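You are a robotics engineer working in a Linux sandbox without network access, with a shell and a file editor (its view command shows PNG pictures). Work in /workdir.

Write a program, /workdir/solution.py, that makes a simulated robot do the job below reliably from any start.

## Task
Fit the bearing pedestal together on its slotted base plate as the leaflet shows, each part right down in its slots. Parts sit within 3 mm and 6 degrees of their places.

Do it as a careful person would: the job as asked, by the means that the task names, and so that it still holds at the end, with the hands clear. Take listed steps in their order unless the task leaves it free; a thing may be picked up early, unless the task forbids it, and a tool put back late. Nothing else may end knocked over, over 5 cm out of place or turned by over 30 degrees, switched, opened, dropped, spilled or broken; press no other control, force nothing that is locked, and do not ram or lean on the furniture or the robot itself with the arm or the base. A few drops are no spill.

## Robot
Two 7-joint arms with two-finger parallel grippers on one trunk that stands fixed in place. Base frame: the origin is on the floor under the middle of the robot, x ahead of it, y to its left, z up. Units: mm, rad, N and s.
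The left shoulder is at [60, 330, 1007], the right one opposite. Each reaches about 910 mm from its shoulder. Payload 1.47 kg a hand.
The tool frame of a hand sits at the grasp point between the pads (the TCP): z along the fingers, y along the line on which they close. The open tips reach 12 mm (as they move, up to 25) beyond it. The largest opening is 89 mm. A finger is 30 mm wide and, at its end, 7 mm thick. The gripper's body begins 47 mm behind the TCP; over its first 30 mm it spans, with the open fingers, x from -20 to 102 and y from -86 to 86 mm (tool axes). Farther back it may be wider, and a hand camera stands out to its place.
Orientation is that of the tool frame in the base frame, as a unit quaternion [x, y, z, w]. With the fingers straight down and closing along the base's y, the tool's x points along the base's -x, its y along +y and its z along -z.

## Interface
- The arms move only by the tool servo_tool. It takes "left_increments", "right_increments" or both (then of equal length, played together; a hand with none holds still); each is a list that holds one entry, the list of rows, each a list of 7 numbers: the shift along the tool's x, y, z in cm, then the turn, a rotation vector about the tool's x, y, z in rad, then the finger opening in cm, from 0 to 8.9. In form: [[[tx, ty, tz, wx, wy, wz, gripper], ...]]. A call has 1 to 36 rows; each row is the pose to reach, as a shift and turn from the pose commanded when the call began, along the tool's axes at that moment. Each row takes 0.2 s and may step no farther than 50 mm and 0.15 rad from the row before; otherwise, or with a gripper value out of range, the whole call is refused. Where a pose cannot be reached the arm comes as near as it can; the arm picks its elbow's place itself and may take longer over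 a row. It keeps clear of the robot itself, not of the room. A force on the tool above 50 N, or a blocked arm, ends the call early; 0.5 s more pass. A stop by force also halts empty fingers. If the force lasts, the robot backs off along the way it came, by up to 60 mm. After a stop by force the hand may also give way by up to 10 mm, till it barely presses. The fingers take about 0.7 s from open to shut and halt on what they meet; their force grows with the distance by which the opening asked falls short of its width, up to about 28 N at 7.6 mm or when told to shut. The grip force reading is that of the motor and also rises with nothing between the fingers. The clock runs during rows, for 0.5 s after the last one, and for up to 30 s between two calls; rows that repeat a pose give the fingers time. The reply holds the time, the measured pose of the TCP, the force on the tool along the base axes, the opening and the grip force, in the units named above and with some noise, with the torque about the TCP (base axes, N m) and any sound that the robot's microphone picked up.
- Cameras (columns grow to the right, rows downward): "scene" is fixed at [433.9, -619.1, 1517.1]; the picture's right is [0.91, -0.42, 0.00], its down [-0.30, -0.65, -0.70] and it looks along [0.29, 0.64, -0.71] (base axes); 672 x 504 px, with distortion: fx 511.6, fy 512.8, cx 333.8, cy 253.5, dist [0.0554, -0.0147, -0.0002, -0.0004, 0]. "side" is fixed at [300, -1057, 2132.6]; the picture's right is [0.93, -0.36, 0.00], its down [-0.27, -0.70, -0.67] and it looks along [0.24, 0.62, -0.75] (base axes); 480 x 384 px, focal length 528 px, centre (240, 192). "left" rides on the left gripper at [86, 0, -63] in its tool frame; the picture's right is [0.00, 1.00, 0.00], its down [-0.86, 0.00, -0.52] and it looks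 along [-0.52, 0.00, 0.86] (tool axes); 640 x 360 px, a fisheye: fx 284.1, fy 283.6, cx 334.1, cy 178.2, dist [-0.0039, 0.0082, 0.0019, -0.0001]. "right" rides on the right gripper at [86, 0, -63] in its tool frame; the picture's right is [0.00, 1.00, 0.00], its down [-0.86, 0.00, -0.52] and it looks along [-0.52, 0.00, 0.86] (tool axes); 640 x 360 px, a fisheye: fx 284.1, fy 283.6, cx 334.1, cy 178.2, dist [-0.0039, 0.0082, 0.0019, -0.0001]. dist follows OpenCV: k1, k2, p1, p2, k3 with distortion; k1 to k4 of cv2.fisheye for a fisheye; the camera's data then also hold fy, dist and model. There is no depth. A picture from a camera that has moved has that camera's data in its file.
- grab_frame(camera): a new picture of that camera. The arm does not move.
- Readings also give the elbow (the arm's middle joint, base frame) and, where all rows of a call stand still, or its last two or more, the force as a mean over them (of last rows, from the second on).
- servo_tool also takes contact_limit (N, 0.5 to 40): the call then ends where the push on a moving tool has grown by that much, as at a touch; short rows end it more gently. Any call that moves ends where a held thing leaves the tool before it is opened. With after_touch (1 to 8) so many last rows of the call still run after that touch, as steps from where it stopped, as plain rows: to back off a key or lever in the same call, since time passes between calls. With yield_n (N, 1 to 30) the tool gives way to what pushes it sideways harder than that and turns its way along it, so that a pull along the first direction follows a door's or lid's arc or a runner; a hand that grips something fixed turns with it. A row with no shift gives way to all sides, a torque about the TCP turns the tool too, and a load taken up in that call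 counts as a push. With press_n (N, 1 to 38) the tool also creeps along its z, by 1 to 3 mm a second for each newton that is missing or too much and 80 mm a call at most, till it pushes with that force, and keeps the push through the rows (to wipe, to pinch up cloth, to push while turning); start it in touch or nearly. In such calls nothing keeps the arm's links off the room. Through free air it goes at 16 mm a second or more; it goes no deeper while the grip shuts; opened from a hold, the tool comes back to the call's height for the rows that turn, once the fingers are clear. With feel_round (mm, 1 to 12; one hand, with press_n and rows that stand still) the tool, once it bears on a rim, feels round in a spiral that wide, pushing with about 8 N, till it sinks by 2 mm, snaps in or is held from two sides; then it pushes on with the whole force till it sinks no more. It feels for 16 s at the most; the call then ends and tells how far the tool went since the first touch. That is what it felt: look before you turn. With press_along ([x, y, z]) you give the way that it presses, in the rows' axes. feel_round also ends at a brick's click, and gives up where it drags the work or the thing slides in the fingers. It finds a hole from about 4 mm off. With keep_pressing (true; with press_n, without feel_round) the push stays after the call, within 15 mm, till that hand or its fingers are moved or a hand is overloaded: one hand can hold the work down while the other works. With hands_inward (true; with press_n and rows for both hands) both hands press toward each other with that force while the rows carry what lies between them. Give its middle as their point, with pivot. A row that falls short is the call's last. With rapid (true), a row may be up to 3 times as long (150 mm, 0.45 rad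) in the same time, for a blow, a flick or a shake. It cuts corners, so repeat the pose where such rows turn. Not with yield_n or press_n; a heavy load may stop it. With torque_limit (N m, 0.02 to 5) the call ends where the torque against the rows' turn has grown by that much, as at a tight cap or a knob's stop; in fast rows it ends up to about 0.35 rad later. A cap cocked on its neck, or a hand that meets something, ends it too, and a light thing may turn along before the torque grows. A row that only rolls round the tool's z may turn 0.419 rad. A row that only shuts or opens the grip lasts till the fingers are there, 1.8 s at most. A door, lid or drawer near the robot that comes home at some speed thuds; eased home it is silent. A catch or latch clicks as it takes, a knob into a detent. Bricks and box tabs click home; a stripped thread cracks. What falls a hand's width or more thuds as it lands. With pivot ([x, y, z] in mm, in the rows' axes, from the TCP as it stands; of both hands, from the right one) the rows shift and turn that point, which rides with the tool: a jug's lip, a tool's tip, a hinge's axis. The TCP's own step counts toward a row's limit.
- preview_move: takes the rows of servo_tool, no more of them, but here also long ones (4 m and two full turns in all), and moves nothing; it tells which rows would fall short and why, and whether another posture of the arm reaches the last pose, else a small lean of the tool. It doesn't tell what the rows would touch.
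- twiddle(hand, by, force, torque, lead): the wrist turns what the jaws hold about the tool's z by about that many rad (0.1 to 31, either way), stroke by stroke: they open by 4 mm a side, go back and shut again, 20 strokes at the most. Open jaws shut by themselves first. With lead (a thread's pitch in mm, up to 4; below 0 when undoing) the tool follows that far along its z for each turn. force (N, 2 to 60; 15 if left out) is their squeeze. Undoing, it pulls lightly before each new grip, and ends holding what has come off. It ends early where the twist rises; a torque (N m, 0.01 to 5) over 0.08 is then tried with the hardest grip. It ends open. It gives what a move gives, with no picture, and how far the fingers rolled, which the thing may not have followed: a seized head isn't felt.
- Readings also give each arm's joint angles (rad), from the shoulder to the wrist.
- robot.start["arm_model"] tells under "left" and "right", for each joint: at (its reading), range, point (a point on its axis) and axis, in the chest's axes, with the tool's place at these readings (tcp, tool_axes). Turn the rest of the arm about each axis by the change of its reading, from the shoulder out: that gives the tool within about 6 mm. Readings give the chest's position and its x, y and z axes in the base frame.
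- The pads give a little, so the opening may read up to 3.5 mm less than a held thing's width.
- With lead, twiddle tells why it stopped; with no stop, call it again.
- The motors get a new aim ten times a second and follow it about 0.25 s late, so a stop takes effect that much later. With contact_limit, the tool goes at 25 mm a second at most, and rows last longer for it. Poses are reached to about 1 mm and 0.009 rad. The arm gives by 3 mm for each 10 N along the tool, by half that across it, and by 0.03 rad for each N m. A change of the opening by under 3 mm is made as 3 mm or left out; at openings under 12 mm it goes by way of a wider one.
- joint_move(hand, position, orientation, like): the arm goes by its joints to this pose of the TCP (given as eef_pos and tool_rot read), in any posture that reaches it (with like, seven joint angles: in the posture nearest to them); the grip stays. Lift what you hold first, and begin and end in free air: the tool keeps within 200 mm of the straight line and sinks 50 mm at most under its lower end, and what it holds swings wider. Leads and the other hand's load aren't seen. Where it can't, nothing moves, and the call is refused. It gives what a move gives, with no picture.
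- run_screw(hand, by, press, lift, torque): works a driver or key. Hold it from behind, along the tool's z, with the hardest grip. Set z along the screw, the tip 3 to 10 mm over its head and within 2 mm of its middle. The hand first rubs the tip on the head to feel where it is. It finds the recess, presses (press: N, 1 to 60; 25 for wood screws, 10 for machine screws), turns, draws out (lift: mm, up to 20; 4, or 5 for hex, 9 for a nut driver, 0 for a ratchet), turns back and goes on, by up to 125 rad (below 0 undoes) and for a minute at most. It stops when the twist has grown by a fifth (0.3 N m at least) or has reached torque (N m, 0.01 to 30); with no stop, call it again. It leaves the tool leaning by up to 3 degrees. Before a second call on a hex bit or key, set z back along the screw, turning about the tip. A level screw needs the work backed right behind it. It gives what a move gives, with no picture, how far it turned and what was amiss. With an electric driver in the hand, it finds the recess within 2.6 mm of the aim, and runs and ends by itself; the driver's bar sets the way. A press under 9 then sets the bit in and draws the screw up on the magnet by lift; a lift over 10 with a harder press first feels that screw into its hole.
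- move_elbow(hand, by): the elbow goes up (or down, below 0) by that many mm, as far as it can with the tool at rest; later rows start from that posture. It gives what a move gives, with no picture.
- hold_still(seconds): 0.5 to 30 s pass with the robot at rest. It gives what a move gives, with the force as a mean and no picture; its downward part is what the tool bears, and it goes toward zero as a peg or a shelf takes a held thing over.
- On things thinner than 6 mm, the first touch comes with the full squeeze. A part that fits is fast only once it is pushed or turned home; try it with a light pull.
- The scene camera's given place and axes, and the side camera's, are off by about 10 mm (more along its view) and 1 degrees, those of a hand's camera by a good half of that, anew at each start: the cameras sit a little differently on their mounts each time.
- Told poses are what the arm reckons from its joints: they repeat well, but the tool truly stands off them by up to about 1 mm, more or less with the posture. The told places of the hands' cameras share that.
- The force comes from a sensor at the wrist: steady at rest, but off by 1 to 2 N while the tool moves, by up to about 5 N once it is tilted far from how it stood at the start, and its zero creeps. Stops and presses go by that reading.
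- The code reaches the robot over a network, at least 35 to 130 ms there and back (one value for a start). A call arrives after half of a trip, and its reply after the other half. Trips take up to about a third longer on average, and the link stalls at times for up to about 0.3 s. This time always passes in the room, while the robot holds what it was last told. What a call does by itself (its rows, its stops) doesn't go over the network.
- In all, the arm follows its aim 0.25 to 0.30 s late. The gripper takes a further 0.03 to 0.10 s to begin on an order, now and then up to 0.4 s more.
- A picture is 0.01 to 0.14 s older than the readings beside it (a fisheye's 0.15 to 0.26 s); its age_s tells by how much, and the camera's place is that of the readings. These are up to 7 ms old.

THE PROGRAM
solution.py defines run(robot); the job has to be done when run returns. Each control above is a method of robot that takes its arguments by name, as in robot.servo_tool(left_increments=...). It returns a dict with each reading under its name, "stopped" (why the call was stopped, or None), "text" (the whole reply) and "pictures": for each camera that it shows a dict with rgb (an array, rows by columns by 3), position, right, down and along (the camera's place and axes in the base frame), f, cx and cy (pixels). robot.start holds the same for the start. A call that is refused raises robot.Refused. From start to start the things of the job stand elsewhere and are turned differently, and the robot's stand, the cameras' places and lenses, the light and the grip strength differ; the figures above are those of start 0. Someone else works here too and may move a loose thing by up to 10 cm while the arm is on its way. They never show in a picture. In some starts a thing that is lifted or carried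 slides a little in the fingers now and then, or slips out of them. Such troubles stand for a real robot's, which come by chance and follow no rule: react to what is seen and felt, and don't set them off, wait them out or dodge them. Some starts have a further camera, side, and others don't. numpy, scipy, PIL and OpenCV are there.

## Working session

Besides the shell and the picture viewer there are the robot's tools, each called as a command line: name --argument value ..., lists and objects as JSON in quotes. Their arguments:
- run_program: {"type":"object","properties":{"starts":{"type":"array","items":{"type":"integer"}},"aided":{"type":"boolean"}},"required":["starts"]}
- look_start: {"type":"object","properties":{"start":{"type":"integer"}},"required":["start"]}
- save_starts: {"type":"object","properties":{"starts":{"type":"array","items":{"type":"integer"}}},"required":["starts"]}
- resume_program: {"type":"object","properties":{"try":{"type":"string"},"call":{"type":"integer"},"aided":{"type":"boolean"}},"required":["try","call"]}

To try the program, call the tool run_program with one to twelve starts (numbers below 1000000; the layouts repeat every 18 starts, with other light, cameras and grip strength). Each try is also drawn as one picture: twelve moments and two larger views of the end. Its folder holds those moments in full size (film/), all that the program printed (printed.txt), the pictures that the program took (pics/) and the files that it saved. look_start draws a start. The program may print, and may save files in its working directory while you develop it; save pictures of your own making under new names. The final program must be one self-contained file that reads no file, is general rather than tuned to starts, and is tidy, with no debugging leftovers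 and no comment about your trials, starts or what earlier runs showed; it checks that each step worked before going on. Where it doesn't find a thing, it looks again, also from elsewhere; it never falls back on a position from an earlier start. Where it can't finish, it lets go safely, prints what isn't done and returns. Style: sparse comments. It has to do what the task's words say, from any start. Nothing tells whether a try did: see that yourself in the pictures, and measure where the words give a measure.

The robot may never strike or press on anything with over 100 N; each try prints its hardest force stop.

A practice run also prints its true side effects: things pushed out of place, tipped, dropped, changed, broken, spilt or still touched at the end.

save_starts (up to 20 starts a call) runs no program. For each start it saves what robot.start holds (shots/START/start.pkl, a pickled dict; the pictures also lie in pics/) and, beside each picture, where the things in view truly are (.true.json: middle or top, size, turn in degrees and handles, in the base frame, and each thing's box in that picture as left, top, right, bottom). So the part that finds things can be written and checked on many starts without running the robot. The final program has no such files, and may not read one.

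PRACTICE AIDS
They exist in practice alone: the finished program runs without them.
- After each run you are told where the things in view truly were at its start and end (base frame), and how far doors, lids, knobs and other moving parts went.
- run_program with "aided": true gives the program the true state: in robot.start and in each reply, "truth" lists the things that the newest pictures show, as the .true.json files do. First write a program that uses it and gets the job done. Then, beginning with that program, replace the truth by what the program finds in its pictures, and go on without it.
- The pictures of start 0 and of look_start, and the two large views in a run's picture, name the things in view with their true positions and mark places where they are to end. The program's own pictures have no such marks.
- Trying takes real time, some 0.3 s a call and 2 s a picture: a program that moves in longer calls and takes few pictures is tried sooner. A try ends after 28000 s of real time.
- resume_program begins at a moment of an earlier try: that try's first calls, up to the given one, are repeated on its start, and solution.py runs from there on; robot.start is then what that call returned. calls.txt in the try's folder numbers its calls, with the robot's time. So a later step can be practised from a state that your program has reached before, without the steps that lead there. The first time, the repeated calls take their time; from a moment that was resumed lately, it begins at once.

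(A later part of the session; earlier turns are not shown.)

```bash
cd /workdir; cat src/d_scene.py src/e_hand.py
```

```text
# ---------------------------------------------------------------- the things on the table

FLAT_SLACK = [10, 10, 1.5, 0.004, 0.004, 0.05]
FREE_SLACK = [10, 10, 10, 0.3, 0.3, 0.2]
HALF_TURN = flat(0, 0, 0, np.pi)
LYING = frame(R=rot(Y, QUARTER)) @ frame(-5.5 * Z)
OVERTURNED = frame(R=rot(X, np.pi))


class Thing:
    """at is its pose in the frame of its holder (a board, the base plate or a hand), or else on the table."""

    def __init__(self, name, shape, at=None, holder=None, kind=None):
        self.name, self.shape, self.at, self.holder, self.kind = name, shape, at, holder, kind

    @property
    def pose(self):
        return self.at if self.holder is None else self.holder.pose @ self.at

    def put(self, pose, holder=None):
        self.at, self.holder = pose if holder is None else inv(holder.pose) @ pose, holder


class Scene:
    def __init__(self):
        def part(kind, at=None, holder=None):
            return Thing(kind.name, kind.shape, at, holder, kind)

        self.table, self.outline = 740.0, None
        self.base, self.top, self.bosses = Thing("base plate", BASE), part(TOPS), [part(BOSSES), part(BOSSES)]
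        self.large, self.small = Thing("large board", LARGE_BOARD), Thing("small board", SMALL_BOARD)
        self.rest, self.leaflet = Thing("plate rest", REST), Thing("leaflet", LEAFLET)
        self.things = [
            self.leaflet, self.base, self.large, self.small, self.top, self.rest, *self.bosses,
            *(part(WEBS, flat(0, y, 0), self.large) for y in (58, 8)),
            *(part(LUGS, flat(x, -52, 0, QUARTER), self.large) for x in (-80, -30)),
            *(part(RIBS, flat(x, 0, 0, QUARTER), self.small) for x in (-92, -40)),
            *(part(GUSSETS, flat(x, 40 * s, 0, s * QUARTER), self.small) for x in (20, 80) for s in (1, -1))]

    def parts(self, holder):
        return [t for t in self.things if t.holder is holder]

    def whole(self, thing):
        return Group([(thing.shape, np.eye(4)), *((part.shape, part.at) for part in self.parts(thing))])

    def known(self, *but):
        """The things whose place is known, but for these and what they hold."""
        return [t for t in self.things if t not in but and t.holder not in but
                and t.at is not None and (t.holder is None or t.holder.pose is not None)]

    def around(self, *but):
        return [(t.shape, t.pose) for t in self.known(*but)]

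    def loose(self):
        return [t for t in self.known() if t.kind and t.holder is None]

    def sits(self, part, place):
        return part.holder is self.base and np.linalg.norm(part.at[:3, 3] - place[:3, 3]) < 2.5

    def waiting(self, kind):
        return [t for t in self.things if t.kind is kind and not any(self.sits(t, p) for p in kind.places)]

    def open_places(self, kind):
        return [p for p in kind.places if not any(self.sits(t, p) for t in self.things)]

    def gap(self, points, things):
        """How far each point is from the table and these things."""
        gaps = points[..., 2] - self.table
        for thing in things:
            local = apply(inv(thing.pose), points)
            near = (np.abs(local - thing.shape.middle) < thing.shape.half + 15).all(-1)
            if near.any():
                gaps[near] = np.minimum(gaps[near], thing.shape.distance(local[near]))
        return gaps

    def relief(self, placed):
        """How high these shapes stand above the table at each cell."""
        heights = np.zeros(GRID.shape[:2], np.float32)
        solids = [apply(pose @ p.place, np.array([(*xy, z) for xy in p.loops[0] for z in (p.low, p.high)]))
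                  for shape, pose in placed for p in shape.prisms]
        for points in sorted(solids, key=lambda p: p[:, 2].max()):
            cv2.fillConvexPoly(heights, cv2.convexHull(cells(points[:, :2])[:, ::-1].copy()), points[:, 2].max() - self.table)
        return heights

    def vacancy(self, placed):
        """A function that tells how far places are from these shapes, as seen from above."""
        gaps = cv2.distanceTransform(np.uint8(self.relief(placed) == 0), cv2.DIST_L2, 5) * CELL
        return lambda xy: gaps[tuple(np.moveaxis(cells(xy), -1, 0))]

    def on_table(self, xy):
        """How far inside the table's rim these places are."""
        inward = unit(np.roll(self.outline, -1, 0) - self.outline) @ [[0, 1], [-1, 0]]
        return (xy @ inward.T - (self.outline * inward).sum(1)).min(-1)

    def match(self, thing, pose, views, spans, slack, cell=1.5):
        shape, others = self.whole(thing), self.around(thing)
        return fit(shape, search(shape, pose, views, spans, others, cell)[0], views, slack, others)

    def best_views(self, views, pose, count):
        """The nearest views of this place, all by one hand."""
        def remoteness(view):
            sight = view.pose[:3, 3] - pose[:3, 3]
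            return np.linalg.norm(sight) / unit(sight)[2]

        corners = pose[:3, 3] + np.c_[rect(0, 0, 24, 24), np.zeros(4)]
        views = sorted((v for v in views if v.shows(corners).all()), key=remoteness)
        by_hand = [[v for v in views if v.hand is hand][:count] for hand in dict.fromkeys(v.hand for v in views)]
        return max(by_hand, key=lambda some: sum(1 / remoteness(v) for v in some), default=[])

    def confirm(self, part, views):
        """False where the views tell that the part is not at its place; on a board it may lean in its slots."""
        views, others = self.best_views(views, part.pose, 4), self.around(part)
        seen = agreement(part.shape, part.pose, views, others)
        if part.holder is not self.base:
            leaning = self.match(part, part.pose, views, [0, 0, 0, 0.25, 0, 0], [0.1, 1, 0.3, 0.1, 0.002, 0.002])
            if leaning.share > max(seen.share + 0.1, 0.55) and leaning.merit > seen.merit:
                seen = leaning
                part.put(seen.pose, part.holder)
        return seen.share > 0.42 or seen.count < 50

    def guesses(self, thing, chart):
        half, loops = np.radians(np.arange(0, 180, 2.5)), thing.shape.prisms[0].loops
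        inside = self.on_table(GRID) > -40
        if thing is not self.leaflet and self.leaflet.at is not None:
            x, y = ((GRID - self.leaflet.at[:2, 3]) @ self.leaflet.at[:2, :2]).transpose(2, 0, 1)
            inside &= (x < -4) | (np.abs(y) > 215 + 0.5 * x)

        def match(outlines, height, colour, yaws, keep, allowed=True, anyway=0):
            return chart.match(outlines, height, chart.level(height)[colour] * inside * allowed + anyway, yaws, keep)

        if thing is self.leaflet:
            return match([rect(10, 0, 20, 420)], 0, Chart.STEEL, np.radians(np.arange(-45, 46, 1.5)), 6)
        if thing is self.base:
            return [pose @ turn for pose in match(loops, 8, Chart.STEEL, half, 3) for turn in (np.eye(4), HALF_TURN)
                    if turn is not HALF_TURN or self.parts(thing)]
        if thing in (self.large, self.small):
            return [shifted(pose, Z) @ turn for pose in match(loops[:1], 17, Chart.WOOD, half, 3) for turn in (np.eye(4), HALF_TURN)]
        if thing is self.top:
            return [pose for height in (8, 17, 25) for pose in match(loops, height, Chart.STEEL, half, 2)]
        relief = self.relief(self.around(thing))
        if thing is self.rest:
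            under_top = self.relief([(t.shape, t.pose) for t in self.known() if t is self.top]) > 0
            return [shifted(pose, -Z) for pose in match([REST_OUTLINE], 17, Chart.WOOD, half, 4, relief == 0, 0.7 * under_top)]
        found = []
        for ground, lower, upper in ((0, 17, 25), (8, 17, 33), (18, 33, 43), (76, 94, 101)):
            free = ndimage.binary_erosion(np.abs(relief - ground) < 3)
            if free.any():
                found += [shifted(pose, -18 * Z) for pose in match(loops, upper, Chart.STEEL, [0.0], 4, free)]
                for pose in match(loops[:1], lower, Chart.STEEL, [0.0], 2, free):
                    found.append(flat(*pose[:2, 3], self.table + ground + 18) @ OVERTURNED)
                    found += [flat(*pose[:2, 3], self.table + ground + 13, yaw) @ LYING for yaw in 2 * half[::9]]
        return found

    def settle(self, thing, pose, views, span):
        """Fits the thing to the views, starting within span of this pose."""
        if thing.kind is None:
            return self.match(thing, pose, views, [span, span, 0, 0, 0, 0.05], FLAT_SLACK, 2.0)
        if thing.kind is TOPS:
            return self.match(thing, pose, views, [span, span, 5, 0.42, 0.18, 0.05], FREE_SLACK, 2.5)
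        if thing.kind is not BOSSES:
            return self.match(thing, pose, views, [span, 2.5, span, 0, 0.05, 0], FREE_SLACK, 2.5)
        if abs(pose[2, 2]) > 0.5:
            return self.match(thing, pose, views, [span, span, 0, 0, 0, 0], [5, 5, 1, 0.02, 0.02, 0.01])
        return self.match(thing, pose, views, [0, span, span, 0.4, 0, 0], [1, 5, 5, 0.3, 0.02, 0.01])

    def candidates(self, thing, chart):
        """The places all over the chart at which the thing may be, the likeliest first."""
        fits = []
        if thing.kind in (None, TOPS, BOSSES):
            fits = [self.settle(thing, pose, self.best_views(chart.views, pose, 3), 5 if thing.kind else 10)
                    for pose in self.guesses(thing, chart)]
        if thing.kind and not any(f.sure for f in fits):
            fits += [fit(thing.shape, pose, self.best_views(chart.views, pose, 3), FREE_SLACK, self.around(thing))
                     for pose in Traces(chart.views, self).hunt(thing.shape)]
        return sorted((f for f in fits if f.share > 0.35 and self.has_room(thing, f.pose)), key=lambda f: -f.merit)

    def has_room(self, thing, pose):
        return thing.kind is None or np.mean(self.gap(apply(pose, thing.shape.points), self.known(thing)) < -1.5) < 0.2

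    def adopt(self, thing, pose):
        """Takes the thing to be at this pose; a part that stands in a place on the base plate counts as fitted."""
        if thing.kind is TOPS and pose[2, 2] < 0:
            pose = pose @ frame(-8 * Z) @ OVERTURNED
        thing.put(pose)
        for place in self.open_places(thing.kind) if thing.kind and self.base.at is not None else ():
            goal = self.base.pose @ place
            if min(apart(goal @ turn, pose, 0 if thing.kind is BOSSES else 30) for turn in thing.kind.turns) < 2.2:
                thing.at, thing.holder = place, self.base


# ---------------------------------------------------------------- the arms

CLEAR, TRAVEL = 848.0, 890.0


class Trouble(Exception):
    """A step did not work."""


def viewpoint(target, distance, azimuth, elevation):
    R = pointing(azimuth, np.radians(58.85 - elevation))
    return frame(target - R @ apply(NOMINAL_MOUNT, distance * Z), R)


def backed(pose, distance):
    """The tool's pose moved upward in the plane of its pads."""
    return shifted(pose, distance * unit(Z - pose[2, 1] * pose[:3, 1]))


class Chain:
    def __init__(self, start, name):
        model, origin, axes = start["arm_model"][name], np.array(start["chest position"]), np.array(start["chest axes"])
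        self.at = np.array(model["at"])
        self.low, self.high = np.array(model["range"]).T
        self.points, self.axes = np.array(model["point"]) @ axes + origin, unit(np.array(model["axis"]) @ axes)
        self.tool = frame(np.array(model["tcp"]) @ axes + origin, square((np.array(model["tool_axes"]) @ axes).T))
        self.sense = np.sign(self.axes[0, 2])

    def forward(self, q):
        R, t = np.tile(np.eye(3), (len(q), 1, 1)), np.zeros((len(q), 3))
        points, axes = [], []
        for point, axis, angle in zip(self.points, self.axes, (q - self.at).T[..., None, None]):
            points.append(R @ point + t)
            axes.append(R @ axis)
            K = np.cross(np.eye(3), axis)
            R = R + np.sin(angle) * (R @ K) + (1 - np.cos(angle)) * (R @ (K @ K))
            t = points[-1] - R @ point
        T = np.tile(np.eye(4), (len(q), 1, 1))
        T[:, :3, :3], T[:, :3, 3] = R, t
        return T @ self.tool, np.stack(points, 1), np.stack(axes, 1)

    def refine(self, poses, q, rounds=25):
        for _ in range(rounds):
            T, points, axes = self.forward(q)
            D = poses[:, :3, :3] @ T[:, :3, :3].transpose(0, 2, 1)
            turn = Rotation.from_quat(np.c_[D[:, 2, 1] - D[:, 1, 2], D[:, 0, 2] - D[:, 2, 0], D[:, 1, 0] - D[:, 0, 1],
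                                            1.000001 + np.trace(D, axis1=1, axis2=2)]).as_rotvec()
            error = np.c_[(poses[:, :3, 3] - T[:, :3, 3]) / 300, turn]
            J = np.concatenate([np.cross(axes, T[:, None, :3, 3] - points) / 300, axes], 2)
            step = (J @ np.linalg.solve(J.transpose(0, 2, 1) @ J + 1e-3 * np.eye(6), error[..., None]))[..., 0]
            q = q + step / np.maximum(1, np.abs(step).max(1, keepdims=True) / 0.5)
            q[:, 6] = (q[:, 6] + np.pi) % (2 * np.pi) - np.pi
            q[:, 3] = np.maximum(q[:, 3], 0.6)
        return q, np.linalg.norm(error, axis=1) * 300

    def strain(self, q):
        room = np.minimum(q - self.low, self.high - q).min(1)
        cost = (0.5 * q[:, 2] ** 2 + 0.1 * q[:, 4] ** 2 + 8 * np.maximum(0, 1.1 - q[:, 3]) ** 2
                + 12 * np.maximum(0, 0.45 - room) ** 2 + 2 * np.maximum(0, 0.4 - q[:, 5]) ** 2)
        return np.where((room > 0.1) & (np.abs(q[:, 2]) < 1.3), cost, np.inf)

    def room(self, poses):
        """How far within the arm's reach these poses lie."""
        out = poses[..., :3, 3] - 247 * poses[..., :3, 2] - self.points[0]
        along = (out * poses[..., :3, 2]).sum(-1)
        return 644 - np.hypot(along, np.sqrt(np.abs((out ** 2).sum(-1) - along ** 2)) - 76)

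    def solve(self, poses):
        """An elbow-up posture for each pose, and its strain: infinite where the pose is out of reach."""
        poses = np.reshape(poses, (-1, 4, 4))
        q, cost = np.zeros((len(poses), 7)), np.full(len(poses), np.inf)
        out = poses[:, :3, 3] - 247 * poses[:, :3, 2] - self.points[0]
        near, bearing = self.room(poses) > -5, np.arctan2(out[:, 1], out[:, 0])
        for swing in (0.0, 0.45, -0.45, 0.9, -0.9):
            todo = np.flatnonzero(near & (cost > 0.5 * swing ** 2 + 0.1))
            if len(todo):
                seeds = np.tile([0, 0.5, swing, 1.5, 0, 1.0, 0], (len(todo), 1))
                seeds[:, 0] = self.sense * bearing[todo] - 0.7 * swing
                seeds[:, 6] = np.arctan2(poses[todo, 1, 0], poses[todo, 0, 0]) - bearing[todo]
                seeds[:, 6] *= -self.sense
                found, error = self.refine(poses[todo], seeds)
                strain = np.where(error < 0.3, self.strain(found), np.inf)
                better = strain < cost[todo]
                q[todo[better]], cost[todo[better]] = found[better], strain[better]
        return q, cost


class Hand:
    def __init__(self, job, name):
        self.job, self.name = job, name
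        self.chain = Chain(job.robot.start, name)
        self.side = 1 if name == "left" else -1
        self.mount = NOMINAL_MOUNT
        self.aim, self.order, self.grasp = self.pose, 89.0, None

    def read(self, key):
        return np.array(self.job.reply[f"{self.name}_{key}"], float)

    @property
    def pose(self):
        return frame(self.read("eef_pos"), Rotation.from_quat(self.read("tool_rot")).as_matrix())

    @property
    def opening(self):
        return float(self.read("grip_width"))

    @property
    def load(self):
        return next(iter(self.job.scene.parts(self)), None)

    @property
    def hold(self):
        """The grasp as the load sits now."""
        return self.grasp._replace(pose=inv(self.load.at))

    @property
    def other(self):
        return self.job.hands[self.job.hands[0] is self]

    def uses(self, grasps):
        return any(grasp is self.grasp for grasp in grasps)

    def follow(self, poses, opening=None, **options):
        """One servo call through these poses; tells why it stopped early, if it did."""
        self.order = self.order if opening is None else float(opening)
        rows = [[*(untwist(inv(self.aim) @ p) / [10, 10, 10, 1, 1, 1]).tolist(), self.order / 10] for p in poses]
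        stopped = self.job.call("servo_tool", **{f"{self.name}_increments": [rows]}, **options)
        line = unit(poses[-1][:3, 3] - self.aim[:3, 3])
        if stopped and "on the row's line" in stopped:
            self.aim = frame(self.aim[:3, 3] + line * (line @ (self.pose - self.aim)[:3, 3]), poses[-1][:3, :3])
        else:
            self.aim = self.pose if stopped or "press_n" in options or apart(self.pose, poses[-1]) > 15 else poses[-1]
        return stopped

    def slide(self, *poses, opening=None, step=30.0, **options):
        rows = [self.aim]
        for pose in poses:
            start, way = rows[-1], untwist(inv(rows[-1]) @ pose)
            count = np.ceil(max(np.linalg.norm(way[:3]) / step, np.linalg.norm(way[3:]) / 0.12))
            count = int(np.clip(count, 1, 35 // len(poses)))
            rows += [start @ twist(way * (i + 1) / count) for i in range(count)]
        return self.follow(rows[1:] + rows[-1:], opening, **options)

    def grip(self, opening):
        self.follow([self.aim] * 4, opening)

    def push(self, pose, force, step=2):
        """Moves toward the pose till something bears the push, twice over; tells whether something did."""
        return all(self.slide(pose, step=step, contact_limit=limit) for limit in (force, force + 2))

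    def feel(self):
        self.follow([self.aim] * 2, press_n=10, feel_round=3, press_along=(-self.aim[2, :3]).tolist())

    @property
    def bulk(self):
        """Points of the gripper and its load."""
        points = gripper(26)[0]
        return np.vstack([points, apply(self.load.at, self.load.shape.points)]) if self.load else points

    def raised(self, pose, height):
        """The pose lifted till all of the gripper and its load is above this height."""
        return shifted(pose, Z * max(0.0, height - apply(pose, self.bulk)[:, 2].min()))

    def overhead(self, pose):
        """The pose at travelling height, drawn toward the shoulder as far as reach demands, and a posture for it."""
        high = self.raised(pose, TRAVEL)
        inward = unit((self.chain.points[0] - high[:3, 3]) * [1, 1, 0])
        drawn = np.arange(0, 160, 10)
        poses = np.array([shifted(high, inward * d) for d in drawn])
        postures, strain = self.chain.solve(poses)
        if not np.isfinite(strain.min()):
            raise Trouble(f"the {self.name} arm can't get there")
        best = np.argmin(strain + 0.02 * drawn)
        return poses[best], postures[best]

    def swing(self, pose, posture, splits=2):
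        """Goes by the joints, in stages where the direct way would stray or dip."""
        path = self.chain.forward(np.linspace(self.read("joint angles"), posture, 21))[0]
        ends = np.linspace(path[0], path[-1], 21)[:, :3, 3]
        bulk = self.bulk[::5] @ path[:, :3, :3].transpose(0, 2, 1) + path[:, None, :3, 3]
        stray = path[:, :3, 3] - ends
        lowest, farthest = bulk[..., 2].min(1), bulk[..., 0].max(1)
        if splits and (np.linalg.norm(stray, axis=1).max() > 130 or path[:, 2, 3].min() < ends[:, 2].min() - 35
                       or lowest.min() < min(CLEAR + 10, lowest[0] - 5) or farthest.max() > max(820, *farthest[::20] + 30)):
            halfway = self.raised(frame(ends[10], path[10, :3, :3]), TRAVEL + 20)
            found, error = self.chain.refine(halfway[None], (self.read("joint angles") + posture)[None] / 2)
            if error[0] < 1 and (found > self.chain.low).all() and (found < self.chain.high).all():
                self.job.note("split", halfway, np.linalg.norm(stray, axis=1).max(), lowest.min(), farthest.max())
                self.swing(halfway, found[0], splits - 1)
                return self.swing(pose, posture, splits - 1)
            self.job.note("no split", error)
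        stopped = self.job.call("joint_move", hand=self.name, position=pose[:3, 3].tolist(), like=posture.tolist(),
                                orientation=Rotation.from_matrix(pose[:3, :3]).as_quat().tolist())
        self.aim = self.pose if stopped else pose
        if stopped:
            raise Trouble(f"the {self.name} arm was stopped on its way")

    def jump(self, pose):
        self.rise()
        self.swing(pose, self.chain.solve(pose)[0][0])

    def rise(self):
        if self.raised(self.aim, TRAVEL)[2, 3] > self.aim[2, 3] + 3:
            self.slide(self.raised(self.aim, CLEAR), self.overhead(self.aim)[0])

    def travel(self, pose, opening=None):
        """Goes over everything to this pose; among the things, only as far as nothing is touched."""
        clear = self.raised(pose, CLEAR)
        if apart(clear, self.raised(self.aim, CLEAR), 100) > 20:
            self.job.make_way(self)
            self.rise()
            self.swing(*self.overhead(pose))
        near = clear if self.aim[2, 3] > clear[2, 3] - 3 else self.aim
        if apart(self.aim, near) > 0.5 or opening not in (None, self.order):
            self.slide(near, opening=opening)
        if apart(self.aim, pose) > 0.5 and self.push(pose, 6, step=10):
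            raise Trouble(f"the {self.name} hand met something")

    def retire(self):
        place = (580, 480 * self.side, 960) if self.load else (380, 540 * self.side, 1030)
        self.travel(frame(place, pointing(-0.3 * self.side)))

    def look(self):
        self.job.call("hold_still", seconds=0.5)
        if apart(self.aim, self.pose) > 2:
            self.aim = self.pose
        picture = self.job.robot.grab_frame(camera=self.name)["pictures"][self.name]
        return View(picture, self.read("eef_pos"), self.opening, self)
```

```bash
cd /workdir; cat src/f_plan.py dev/patch.py dev/d1.py dev/d0.py dev/held.py
```

```text
# ---------------------------------------------------------------- planning

HOVER, APART, GRIPPER_GAP = 62.0, 140.0, 3.5
Move = collections.namedtuple("Move", "hand part grasp goal cost")


class Planner:
    def __init__(self, scene, hands):
        self.scene, self.hands, self.failures = scene, hands, collections.Counter()

    def clearance(self, part, pose, grasp, carrier=None):
        """The least room that the gripper has as it takes or leaves the part at this pose."""
        others = [t for t in self.scene.known(part, carrier or part) if t.holder not in self.hands]
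        least = np.inf
        for opening, rise in ((grasp.width, 0), *((grasp.opening, rise) for rise in (0, 8, 20, 40, 70))):
            points, margins = gripper(opening)
            points = apply(backed(pose @ grasp.pose, rise), points)
            least = min(least, (self.scene.gap(points, others) - margins).min())
            if least < 0 or part.shape.distance(apply(inv(pose), points[margins > 1])).min() < 3:
                return -1.0
        return least

    def stretch(self, hand, poses):
        """A cost that grows as the poses near the end of the arm's reach, and is infinite under the table's top."""
        room = np.minimum(hand.chain.room(poses), hand.chain.room(poses + frame(HOVER * Z, np.zeros((3, 3)))) + 6)
        lowest = poses[..., 2, 3] + (poses[..., 2, :3] @ gripper(26)[0][::12].T).min(-1)
        possible = (room > 3) & (lowest > self.scene.table - 8) & (poses[..., 2, 2] < -0.2)
        return np.where(possible, (np.maximum(0, 35 - room) / 25) ** 2, np.inf)

    def effort(self, hand, part, pose, grasp, carrier=None):
        room, tool = self.clearance(part, pose, grasp, carrier), pose @ grasp.pose
        return np.inf if room < 0 else 0.3 * max(0.0, 3 - room) + hand.chain.solve([tool, backed(tool, 25)])[1].max()

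    def price(self, grasp):
        return grasp.cost + 2 * self.failures[id(grasp)]

    def choose(self, parts, goals, grasps, goal_costs=0.0, carrier=None):
        """The best way for one hand to bring one of these parts to one of these poses, if there is any."""
        goals, poses = np.array(goals), np.array([g.pose for g in grasps])
        ways, costs = [], []
        for part, hand in itertools.product(parts, self.hands):
            if part.holder is hand and hand.uses(grasps):
                options = [(hand.hold, 0.0)]
            elif part.holder in self.hands or hand.load:
                continue
            else:
                options = zip(grasps, self.stretch(hand, part.pose @ poses))
            for grasp, stretch in options:
                if np.isfinite(stretch):
                    ways.append((hand, part, grasp))
                    costs.append(self.price(grasp) + stretch + goal_costs + self.stretch(hand, goals @ grasp.pose))
        costs = np.reshape(costs, (len(ways), len(goals)))

        @functools.cache
        def taking(i):
            hand, part, grasp = ways[i]
            return 0.0 if part.holder is hand else self.effort(hand, part, part.pose, grasp)

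        best, least, tried = None, np.inf, 0
        for i, k in zip(*np.unravel_index(np.argsort(costs, None), costs.shape)):
            if costs[i, k] >= least or tried > (400 if best is None else 40):
                break
            if costs[i, k] + taking(i) < least:
                tried += 1
                hand, part, grasp = ways[i]
                total = costs[i, k] + taking(i) + self.effort(hand, part, goals[k], grasp, carrier)
                if total < least:
                    best, least = Move(hand, part, grasp, goals[k], total), total
        return best

    def options(self, part, poses, grasps, pose_costs=0.0):
        """For each hand, its better ways to hold the part at one of these poses."""
        poses, moves = np.array(poses), []
        for hand in self.hands:
            costs = np.array([self.price(g) + pose_costs + self.stretch(hand, poses @ g.pose) for g in grasps])
            found = []
            for i in np.argsort(costs.min(1)):
                for k in np.argsort(costs[i])[:4]:
                    if len(found) < 80 and np.isfinite(costs[i, k]):
                        cost = costs[i, k] + self.effort(hand, part, poses[k], grasps[i])
                        if np.isfinite(cost):
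                            found.append(Move(hand, part, grasps[i], poses[k], cost))
                            break
            moves += found
        return sorted(moves, key=lambda m: m.cost)

    def relay(self, part, goals, grasps, goal_costs=0.0):
        """Moves that pass the part from hand to hand till one of these grasps sets it down at one of these poses."""
        every, lasts = part.kind.all_grasps, self.options(part, goals, grasps, goal_costs)
        held = part.holder in self.hands
        firsts = [Move(part.holder, part, part.holder.hold, None, 0.0)] if held else self.options(part, [part.pose], every)
        chains = [(a, c) for a in firsts for c in lasts if a.hand is not c.hand]
        for hand in self.hands:
            middles = [Move(hand.other, part, g, None, self.price(g) + 3) for g in every if g.cost < 5]
            chains += itertools.product([m for m in firsts if m.hand is hand][:5], middles, [m for m in lasts if m.hand is hand][:8])
        gaps, best, least = {}, None, np.inf
        for chain in sorted(chains, key=lambda c: sum(m.cost for m in c)):
            cost, pairs = sum(m.cost for m in chain), list(itertools.pairwise(chain))
            if cost >= least:
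                break
            for a, b in pairs:
                key = id(a.grasp), id(b.grasp)
                if cost < least and key not in gaps:
                    gaps[key] = self.between_grippers(a.grasp, b.grasp)
                cost += 0.3 * max(0, 10 - gaps[key]) if cost < least and gaps[key] > GRIPPER_GAP else np.inf
            if cost < least and all(self.meeting(a.hand, a.grasp, b.grasp) is not None for a, b in pairs):
                best, least = chain, cost
        return best

    def route(self, parts, goals, grasps, goal_costs=0.0, passing=True):
        move = self.choose(parts, goals, grasps, goal_costs)
        if move or not passing:
            return move and [move]
        return next(filter(None, (self.relay(part, goals, grasps, goal_costs) for part in parts)), None)

    def spots(self, part, reserved):
        """Poses at which the part can wait on the table, and how little each suits."""
        scene = self.scene
        vacancy = scene.vacancy([(t.shape, t.pose) for t in scene.known(part) if t.holder not in self.hands] + reserved)
        places = GRID[::8, ::8].reshape(-1, 2)
        far = np.min([np.linalg.norm(places - hand.chain.points[0, :2], axis=1) for hand in self.hands], 0)
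        sides = [np.eye(4)] if part.kind in (TOPS, BOSSES) else [UPRIGHT, inv(UPRIGHT)]
        rests = [(flat(0, 0, 0, yaw) @ side, 0.0) for yaw in np.radians(np.arange(0, 360, 30)) for side in sides]
        if part.kind is BOSSES and part.pose[2, 2] < 0.5:
            rests += [(flat(0, 0, 0, yaw) @ LYING @ turn, 4 + np.cos(yaw))
                      for yaw in np.radians(np.arange(90, 271, 45)) for turn in BOSSES.turns]
        poses, costs = [], []
        for rest, extra in rests:
            points = apply(rest, part.shape.points)
            outline = places[:, None] + points[::1 + len(points) // 50, :2]
            gap, inside = vacancy(outline).min(1), scene.on_table(outline).min(1)
            cost = (np.maximum(0, 45 - gap) / 12 + np.maximum(0, 45 - inside) / 20 + np.maximum(0, far - 620) / 25
                    + np.linalg.norm(places - part.pose[:2, 3], axis=1) / 300 + extra)
            cost[(gap < 14) | (inside < 8) | (far > 690)] = np.inf
            for i in np.argsort(cost)[:6]:
                if np.isfinite(cost[i]):
                    poses.append(shifted(rest, [*places[i], scene.table - points[:, 2].min()]))
                    costs.append(cost[i])
        return poses, np.array(costs)

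    def nudge(self, part):
        """A hand, the pose of its shut fingers on a loose part, and a slide toward freer ground within reach."""
        scene, others = self.scene, [t for t in self.scene.known(part) if t.holder not in self.hands]
        points, centre = apply(part.pose, part.shape.points), apply(part.pose, part.shape.middle)
        walls = np.uint8(scene.relief([(t.shape, t.pose) for t in others]) < points[:, 2].min() - scene.table + 3)
        vacancy = cv2.distanceTransform(walls, cv2.DIST_L2, 5) * CELL
        slides = []
        for angle, length in itertools.product(np.radians(np.arange(0, 360, 15)), (20, 40, 70, 110, 160)):
            shift = rot(Z, angle)[:, 0] * length
            path = np.linspace(0, 1, 2 + length // 5)[:, None] * shift
            gaps, end = scene.gap(points + path[:, None] + 2 * Z, others).min(1), (points + shift)[:, :2]
            far = min(np.linalg.norm((centre + shift - hand.chain.points[0])[:2]) for hand in self.hands)
            cramped = np.maximum(0, 22 - vacancy[tuple(cells(end).T)])
            if scene.on_table(end).min() > 10:
                slides.append((cramped.mean() / 2 + cramped.max() / 6 + max(0, far - 660) / 12 + length / 70
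                               + 2 * np.sum(gaps < min(gaps[0], 0) - 1), path))
        axes = part.pose[:3, :3] @ part.shape.prisms[0].place[:3, :3]
        face = centre + axes[:, 2] * np.sign(axes[2, 2]) * np.ptp(points @ axes[:, 2]) / 2
        tools, skin = [], gripper(0)[0]
        for azimuth, lean, offset in itertools.product(range(0, 360, 30), (0, 15, 30, 45), (0, 0.35, -0.35)):
            R = pointing(*np.radians([azimuth, lean]))
            tip = skin[skin @ R[2] < (skin @ R[2]).min() + 0.1].mean(0)
            tools.append((lean / 30 + 3 * abs(offset), frame(face + offset * part.shape.half[0] * axes[:, 0] - R @ tip, R)))
        for _, path in sorted(slides, key=lambda s: s[0])[:25]:
            for (_, tool), hand in itertools.product(sorted(tools, key=lambda t: t[0]), self.hands):
                poses = np.array([shifted(tool, d) for d in (30 * Z, *path[::-2], 0 * Z)])
                if (not hand.load and np.isfinite(self.stretch(hand, poses).max())
                        and all((scene.gap(apply(pose, skin), others) - gripper(0)[1]).min() > 1 for pose in poses)
                        and hand.chain.solve(poses)[1].max() < 3):
                    return hand, tool, path[-1]
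        return None

    def needs(self, holder):
        """The plain tool poses at which the remaining work on this holder is done, each with its hand."""
        scene, needs = self.scene, []
        for kind in KINDS[:-1]:
            parts = [t for t in scene.waiting(kind) if t in scene.known() and holder in (scene.base, t.holder)]
            if parts:
                picks = np.array([levelled(t.pose) @ kind.plain for t in parts])
                hand = max(self.hands, key=lambda h: h.chain.room(picks).min())
                poses = [holder.pose @ p @ kind.plain for p in scene.open_places(kind)] if holder is scene.base else picks
                needs += [(hand, backed(pose, 25)) for pose in poses]
        return needs

    def room(self, holder, shifts):
        moved = np.zeros((len(shifts), 4, 4))
        moved[:, :3, 3] = shifts
        return np.min([hand.chain.room(pose + moved) for hand, pose in self.needs(holder)] + [np.full(len(shifts), 16)], 0)

    def shift(self, holder):
        """The slide that brings the work on this holder within reach, and how far it nudges the plate rest."""
        scene, now = self.scene, self.room(holder, [np.zeros(3)])[0]
        best, least = (np.zeros(3), 0.0), -8 * now - 45
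        if now > 5:
            return best
        shifts = np.array([(x, y, 0.0) for x in range(-220, 61, 5) for y in range(-200, 201, 5)])
        length = np.linalg.norm(shifts, axis=1)
        costs = length - 8 * self.room(holder, shifts)
        walls = scene.vacancy([(t.shape, t.pose) for t in scene.known(holder, scene.rest) if t.kind is None])
        rest = scene.vacancy([(t.shape, t.pose) for t in scene.known() if t is scene.rest])
        rim = apply(holder.pose, holder.shape.points)[:, :2]
        for i in np.argsort(costs):
            if costs[i] >= least:
                break
            path = rim + np.linspace(0, 1, 2 + int(length[i] / 4))[:, None, None] * shifts[i, :2]
            if (scene.on_table(path[-1]).min() < -60 or scene.on_table(path[-1].mean(0)) < 70
                    or (walls(path) < np.minimum(walls(rim) - CELL, 9)).any()):
                continue
            nudge = length[i] * np.maximum.accumulate((rest(path) < CELL).any(1)).mean()
            if nudge < 36 and costs[i] + 3 * nudge < least:
                best, least = (shifts[i], nudge), costs[i] + 3 * nudge
        return best

    def swept(self, holder, shift):
        return [(holder.shape, shifted(holder.pose, s * shift)) for s in np.linspace(0, 1, 2 + int(np.linalg.norm(shift) / 15))]

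    def between_grippers(self, one, other):
        """The room between two grippers on one part, as the second comes and the first goes."""
        least = np.inf
        for a, b in ((one, other), (other, one)):
            still = cKDTree(apply(a.pose, gripper(a.width)[0]))
            for opening, back in ((b.width, 0), (b.opening, 0), (b.opening, 15), (b.opening, 40)):
                points, margins = gripper(opening)
                points = apply(b.pose @ frame(-back * Z), points)
                least = min(least, (still.query(points, distance_upper_bound=30)[0] - margins).min())
                if least < GRIPPER_GAP:
                    return least
        return least

    def meeting(self, giver, given, taken):
        """A pose of the part over the table at which both hands can hold it."""
        across = unit(taken.pose[:3, 2] - given.pose[:3, 2]) * giver.side
        first = unit(np.cross(across, [0.3, 0.5, 0.8]))
        level = np.array([first, across, np.cross(first, across)])
        centre = (given.pose[:3, 3] + taken.pose[:3, 3]) / 2
        poses = np.array([frame((x, 0, z), rot(X, roll) @ rot(Y, pitch) @ level) @ frame(-centre)
                          for x in (600, 660) for z in (960, 1010) for roll in (0, 0.3, -0.3)
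                          for pitch in np.radians(np.arange(0, 360, 20))])
        cost = poses[:, 2, 3] / 100
        for hand, grasp in ((giver, given), (giver.other, taken)):
            for tools in (poses @ grasp.pose, frame(APART * hand.side * Y) @ poses @ grasp.pose @ frame(-HOVER * Z)):
                skins = gripper(40)[0][::8] @ tools[:, :3, :3].transpose(0, 2, 1) + tools[:, None, :3, 3]
                cost = cost + hand.chain.solve(tools)[1] + np.maximum(0, tools[:, 2, 2] + 0.5)
                cost[(skins[..., 2].min(1) < TRAVEL) | (skins[..., 0].max(1) > 780)] = np.inf
        return poses[cost.argmin()] if np.isfinite(cost.min()) else None


# ---- development only
import pickle, time, traceback
np.set_printoptions(suppress=True, linewidth=200, precision=2)
_log = open('log.txt', 'w'); _n = [0]; _views = open('views.pkl', 'wb')
def _fmt(w):
    if isinstance(w, np.ndarray) and w.shape == (6,): return str(w * [1, 1, 1, 57.3, 57.3, 57.3])
    if isinstance(w, np.ndarray) and w.shape == (4, 4): return f"{w[:3,3].round(1)} yaw {np.degrees(heading(w)):.1f} up {np.degrees(w[2,:2]).round(1)}"
    return f'{w:.2f}' if isinstance(w, float) else str(w)
def _say(*w): print(f'[{_n[0]}]', *map(_fmt, w), file=_log, flush=True)
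Job.note = lambda s, *w: _say('   ', *w)
_call = Job.call
def call(s, c, **k):
    _n[0] += 1
    try: return _call(s, c, **k)
    finally:
        if s.reply['stopped'] and ('contact_limit' not in k and 'feel_round' not in k or 'touch' not in s.reply['stopped'] and 'sank' not in s.reply['stopped'] and 'as was asked' not in s.reply['stopped']) or 'eard' in s.reply['text'] or 'sound' in s.reply['text']: _say('  !!', c, s.reply['stopped'], [l for l in s.reply['text'].split('\n') if 'eard' in l or 'sound' in l])
Job.call = call
_look = Hand.look
def look(h):
    v = _look(h); _n[0] += 1; v.n = _n[0]
    pickle.dump((v.n, h.name, {**v.picture, 'rgb': None}, h.read('eef_pos'), h.opening, h.mount, [(t.at, t.holder and t.holder.name) for t in h.job.scene.things], [x.pose for x in h.job.hands], h.job.scene.outline), _views); _views.flush()
    return v
Hand.look = look
def _wrap(cls, name, before=None, after=None):
    f = getattr(cls, name)
    def g(s, *a, **k):
        if before: _say(name, *before(s, *a, **k))
        try: r = f(s, *a, **k)
        except Trouble as e:
            if not hasattr(e, 'told'): e.told = 1; _say('TROUBLE', e)
            raise
        if after: _say(name, '->', *after(s, r, *a, **k))
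        return r
    setattr(cls, name, g)
_wrap(Job, 'take_hold', lambda s, m: (m.hand.name, m.part.name, m.part.pose, 'grasp', m.grasp.pose[:3, 3], m.grasp.pose[:3, 2], m.grasp.width, m.grasp.cost, 'goal', m.goal), lambda s, r, m: (r, m.hand.opening, untwist(inv(m.hand.pose) @ m.part.pose @ m.grasp.pose), m.hand.read('wrist_force')))
_wrap(Job, 'seat', lambda s, h, p: (h.name, h.load.name, p))
_wrap(Job, 'hand_over', lambda s, m: (m.hand.name, m.grasp.pose[:3, 3], m.grasp.pose[:3, 2], m.grasp.width), lambda s, r, m: (m.hand.opening, m.hand.read('wrist_force')))
_wrap(Job, 'seek', lambda s, t, c: (t.name, len(c.views)), lambda s, r, t, c: (t.at, t.holder and t.holder.name))
_wrap(Scene, 'candidates', None, lambda s, r, t, c: [x for f in r[:4] for x in (' |', f.share, f.count, apply(f.pose, t.shape.middle).round())])
_wrap(Job, 'inspect')
_wrap(Job, 'examine', lambda s, h: (h.name,))
_wrap(Planner, 'nudge', None, lambda s, r, p: (r[0].name, r[1], r[2]) if r else (None,))
_wrap(Job, 'look_closer', None, lambda s, r, p, T: (p.name, p.at))
_wrap(Job, 'park', lambda s, p, r=(): (p.name,))
_wrap(Job, 'drag', lambda s, h, d: (h.name, d, h.pose), lambda s, r, h, d: (h.pose,))
_wrap(Job, 'calibrate', None, lambda s, r, h, o: (h.name, r and len(r), untwist(inv(NOMINAL_MOUNT) @ h.mount)))
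_wrap(Job, 'review', None, lambda s, r, v=None: [x for t in s.scene.things if t.holder is None for x in ('\n     ', t.name, t.at)])
_wrap(Job, 'advance')
_settle = Scene.settle
def settle(s, t, p, V, span):
    f = _settle(s, t, p, V, span)
    if len(V) == 1 and V[0].n == _n[0] and t.at is not None: _say('    locate', t.name, f.share, f.count, untwist(inv(p) @ f.pose))
    return f
Scene.settle = settle
_run = run
def run(robot):
    t0 = time.time()
    try: _run(robot)
    except Exception: traceback.print_exc(); traceback.print_exc(file=_log)
    finally: _say('real', time.time() - t0, 'cpu', time.process_time(), 'MB', __import__('resource').getrusage(0).ru_maxrss >> 10)

def _resume(run_name, n):
    """for resume_program: the believed state at the last look up to call n"""
    global run
    def run(robot):
        job = Job(robot); f = open(f'/workdir/runs/{run_name}/views.pkl', 'rb'); recs = []
        while True:
            try: recs.append(pickle.load(f))
            except EOFError: break
        for r in recs: job.hands[r[1] == 'right'].mount = r[5]
        r = [r for r in recs if r[0] <= n][-1]; S = job.scene; S.outline = r[8]; _n[0] = n
        by = {t.name: t for t in S.things[:6]}
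        for t, (at, holder) in zip(S.things, r[6]): t.at, t.holder = (at, by.get(holder)) if holder not in HANDS else (None, None)
        try:
            _hook(job)
            job.assemble()
        except Trouble as e: print('Not finished', e)
        except Exception: traceback.print_exc(); traceback.print_exc(file=_log)
        job.finish()
def _hook(job): job.review()
exec(open('/workdir/dev/lay.py').read()); exec(open('/workdir/src/g_job.py').read())
import os
class R: Refused=ValueError
def replay(run):
    """job + the views of a run, each with the believed state at that time"""
    k=int(run.split('start')[1]); r=R(); r.start=pickle.load(open(f'/workdir/shots/{k%18}/start.pkl','rb')); j=Job(r); V=[]
    pics=sorted(p for p in glob.glob(f'/workdir/runs/{run}/pics/*.png') if not os.path.basename(p).startswith('000'))
    f=open(f'/workdir/runs/{run}/views.pkl','rb'); recs=[]
    while True:
        try: recs.append(pickle.load(f))
        except EOFError: break
    pics=[p for p in pics]; P={}
    for p in pics:
        m=json.load(open(p[:-4]+'.json')); P.setdefault(tuple(np.round(m['position'],1)),[]).append(p)
    for rec in recs:
        n,name,pic,tcp,op,mount,things,poses,outline=rec
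        c=P[tuple(np.round(pic['position'],1))]; path=c.pop(0) if len(c)>1 else c[0]
        pic['rgb']=cv2.imread(path)[...,::-1].copy(); h=j.hands[name=='right']; h.mount=mount
        v=View(pic,tcp,op,h); v.n,v.name,v.things,v.poses,v.outline,v.path=n,name,things,poses,outline,path; V.append(v)
    return j,V
def restore(j,v):
    S=j.scene; S.outline=v.outline; by={t.name:t for t in S.things[:6]}|{h.name:h for h in j.hands}
    j.reply=dict(j.reply)
    for h,T in zip(j.hands,v.poses): j.reply[h.name+'_eef_pos']=T[:3,3]; j.reply[h.name+'_tool_rot']=Rotation.from_matrix(T[:3,:3]).as_quat()
    for t,(at,holder) in zip(S.things,v.things): t.at,t.holder=at,by[holder] if holder else None
    return S
import pickle,glob,json,time,sys
for f in('a_geom','b_parts','c_view','d_scene','e_hand','f_plan'): exec(open(f'/workdir/src/{f}.py').read())
class H:
    def __init__(s,x=np.zeros(6)): s.mount=NOMINAL_MOUNT@twist(x)
def loadviews(path,hands):
    st,log=pickle.load(open(path,'rb')); V=[]; last=st
    for n,k,r in log:
        if 'left_eef_pos' in r: last=r
        if n=='grab_frame' and k['camera'] in hands:
            h=k['camera']; v=View(r['pictures'][h],last[h+'_eef_pos'],last[h+'_grip_width'],hands[h]); v.name=h; v.r=last; v.truth=r.get('truth'); V.append(v)
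    return st,V
def save(n,im): cv2.imwrite('/workdir/pics/'+n+'.png',np.ascontiguousarray(im[...,::-1]))
def draw(v,items,s=2,others=None,crop=None):
    im=cv2.resize(np.asarray(v.picture['rgb']),None,fx=s,fy=s,interpolation=cv2.INTER_CUBIC); allp=[]
    for k,(sh,T) in enumerate(items):
        P,uv,n=v.trace(sh,T,[o for o in (others if others is not None else items) if o[1] is not T])
        if not len(P): continue
        off,c=v.crossings(uv,n,1.5); ok=np.abs(off).min(1)<.7; allp.append(uv)
        for p,o in zip(uv,ok): cv2.circle(im,tuple(int(x) for x in ((p+.5)*s-.5)*8),8,(0,255,0) if o else (255,0,0),-1,cv2.LINE_AA,3)
    if crop and allp:
        c=(np.vstack(allp).min(0)+np.vstack(allp).max(0))/2*s
        im=cv2.getRectSubPix(im,crop,(float(int(c[0])),float(int(c[1]))))
    return im
def tile(ims,cols):
    ims=list(ims)
    while len(ims)%cols: ims.append(ims[0]*0)
    return np.vstack([np.hstack(ims[i:i+cols]) for i in range(0,len(ims),cols)])
def show(T): return f"{T[:3,3].round(2)} yaw {np.degrees(heading(T)):.2f} up {np.degrees(T[2,:2]).round(2)}"
def ortho(v,T,w,h,s=4):
    U,W=np.meshgrid((np.arange(int(w*s))+.5)/s-w/2,h/2-(np.arange(int(h*s))+.5)/s)
    uv=v.project(apply(T,np.stack([U,W,0*U],-1))).astype(np.float32)
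    return cv2.remap(np.asarray(v.picture['rgb']),uv[...,0],uv[...,1],cv2.INTER_CUBIC)
np.set_printoptions(suppress=True,linewidth=160)
def survey(k,hands=None):
    hands=hands or {h:H() for h in HANDS}
    out,truth=pickle.load(open(glob.glob(f'/workdir/runs/00[78]_start{k}/views.pkl')[0],'rb'))
    V=[]
    for tag,h,p,tcp,op,q in out:
        v=View(p,tcp,op,hands[h]); v.tag,v.name=tag,h; V.append(v)
    return V,truth,hands
import sys,re,numpy as np
np.set_printoptions(suppress=True,precision=2,linewidth=200)
for r in sys.argv[1:]:
    a=np.array([[float(x) for x in re.findall(r'-?\d+\.?\d*(?:e-?\d+)?',l)] for l in open(r+'/log.txt') if '   held ' in l])
    if len(a):
        print(r,len(a),'share min',a[:,1].min(),'count min',a[:,2].min(),'max dev',np.abs(a[:,3:]).max(0))
        for x in a:
            if x[1]<.6 or np.abs(x[3:]).max()>1: print('  ',x)
```

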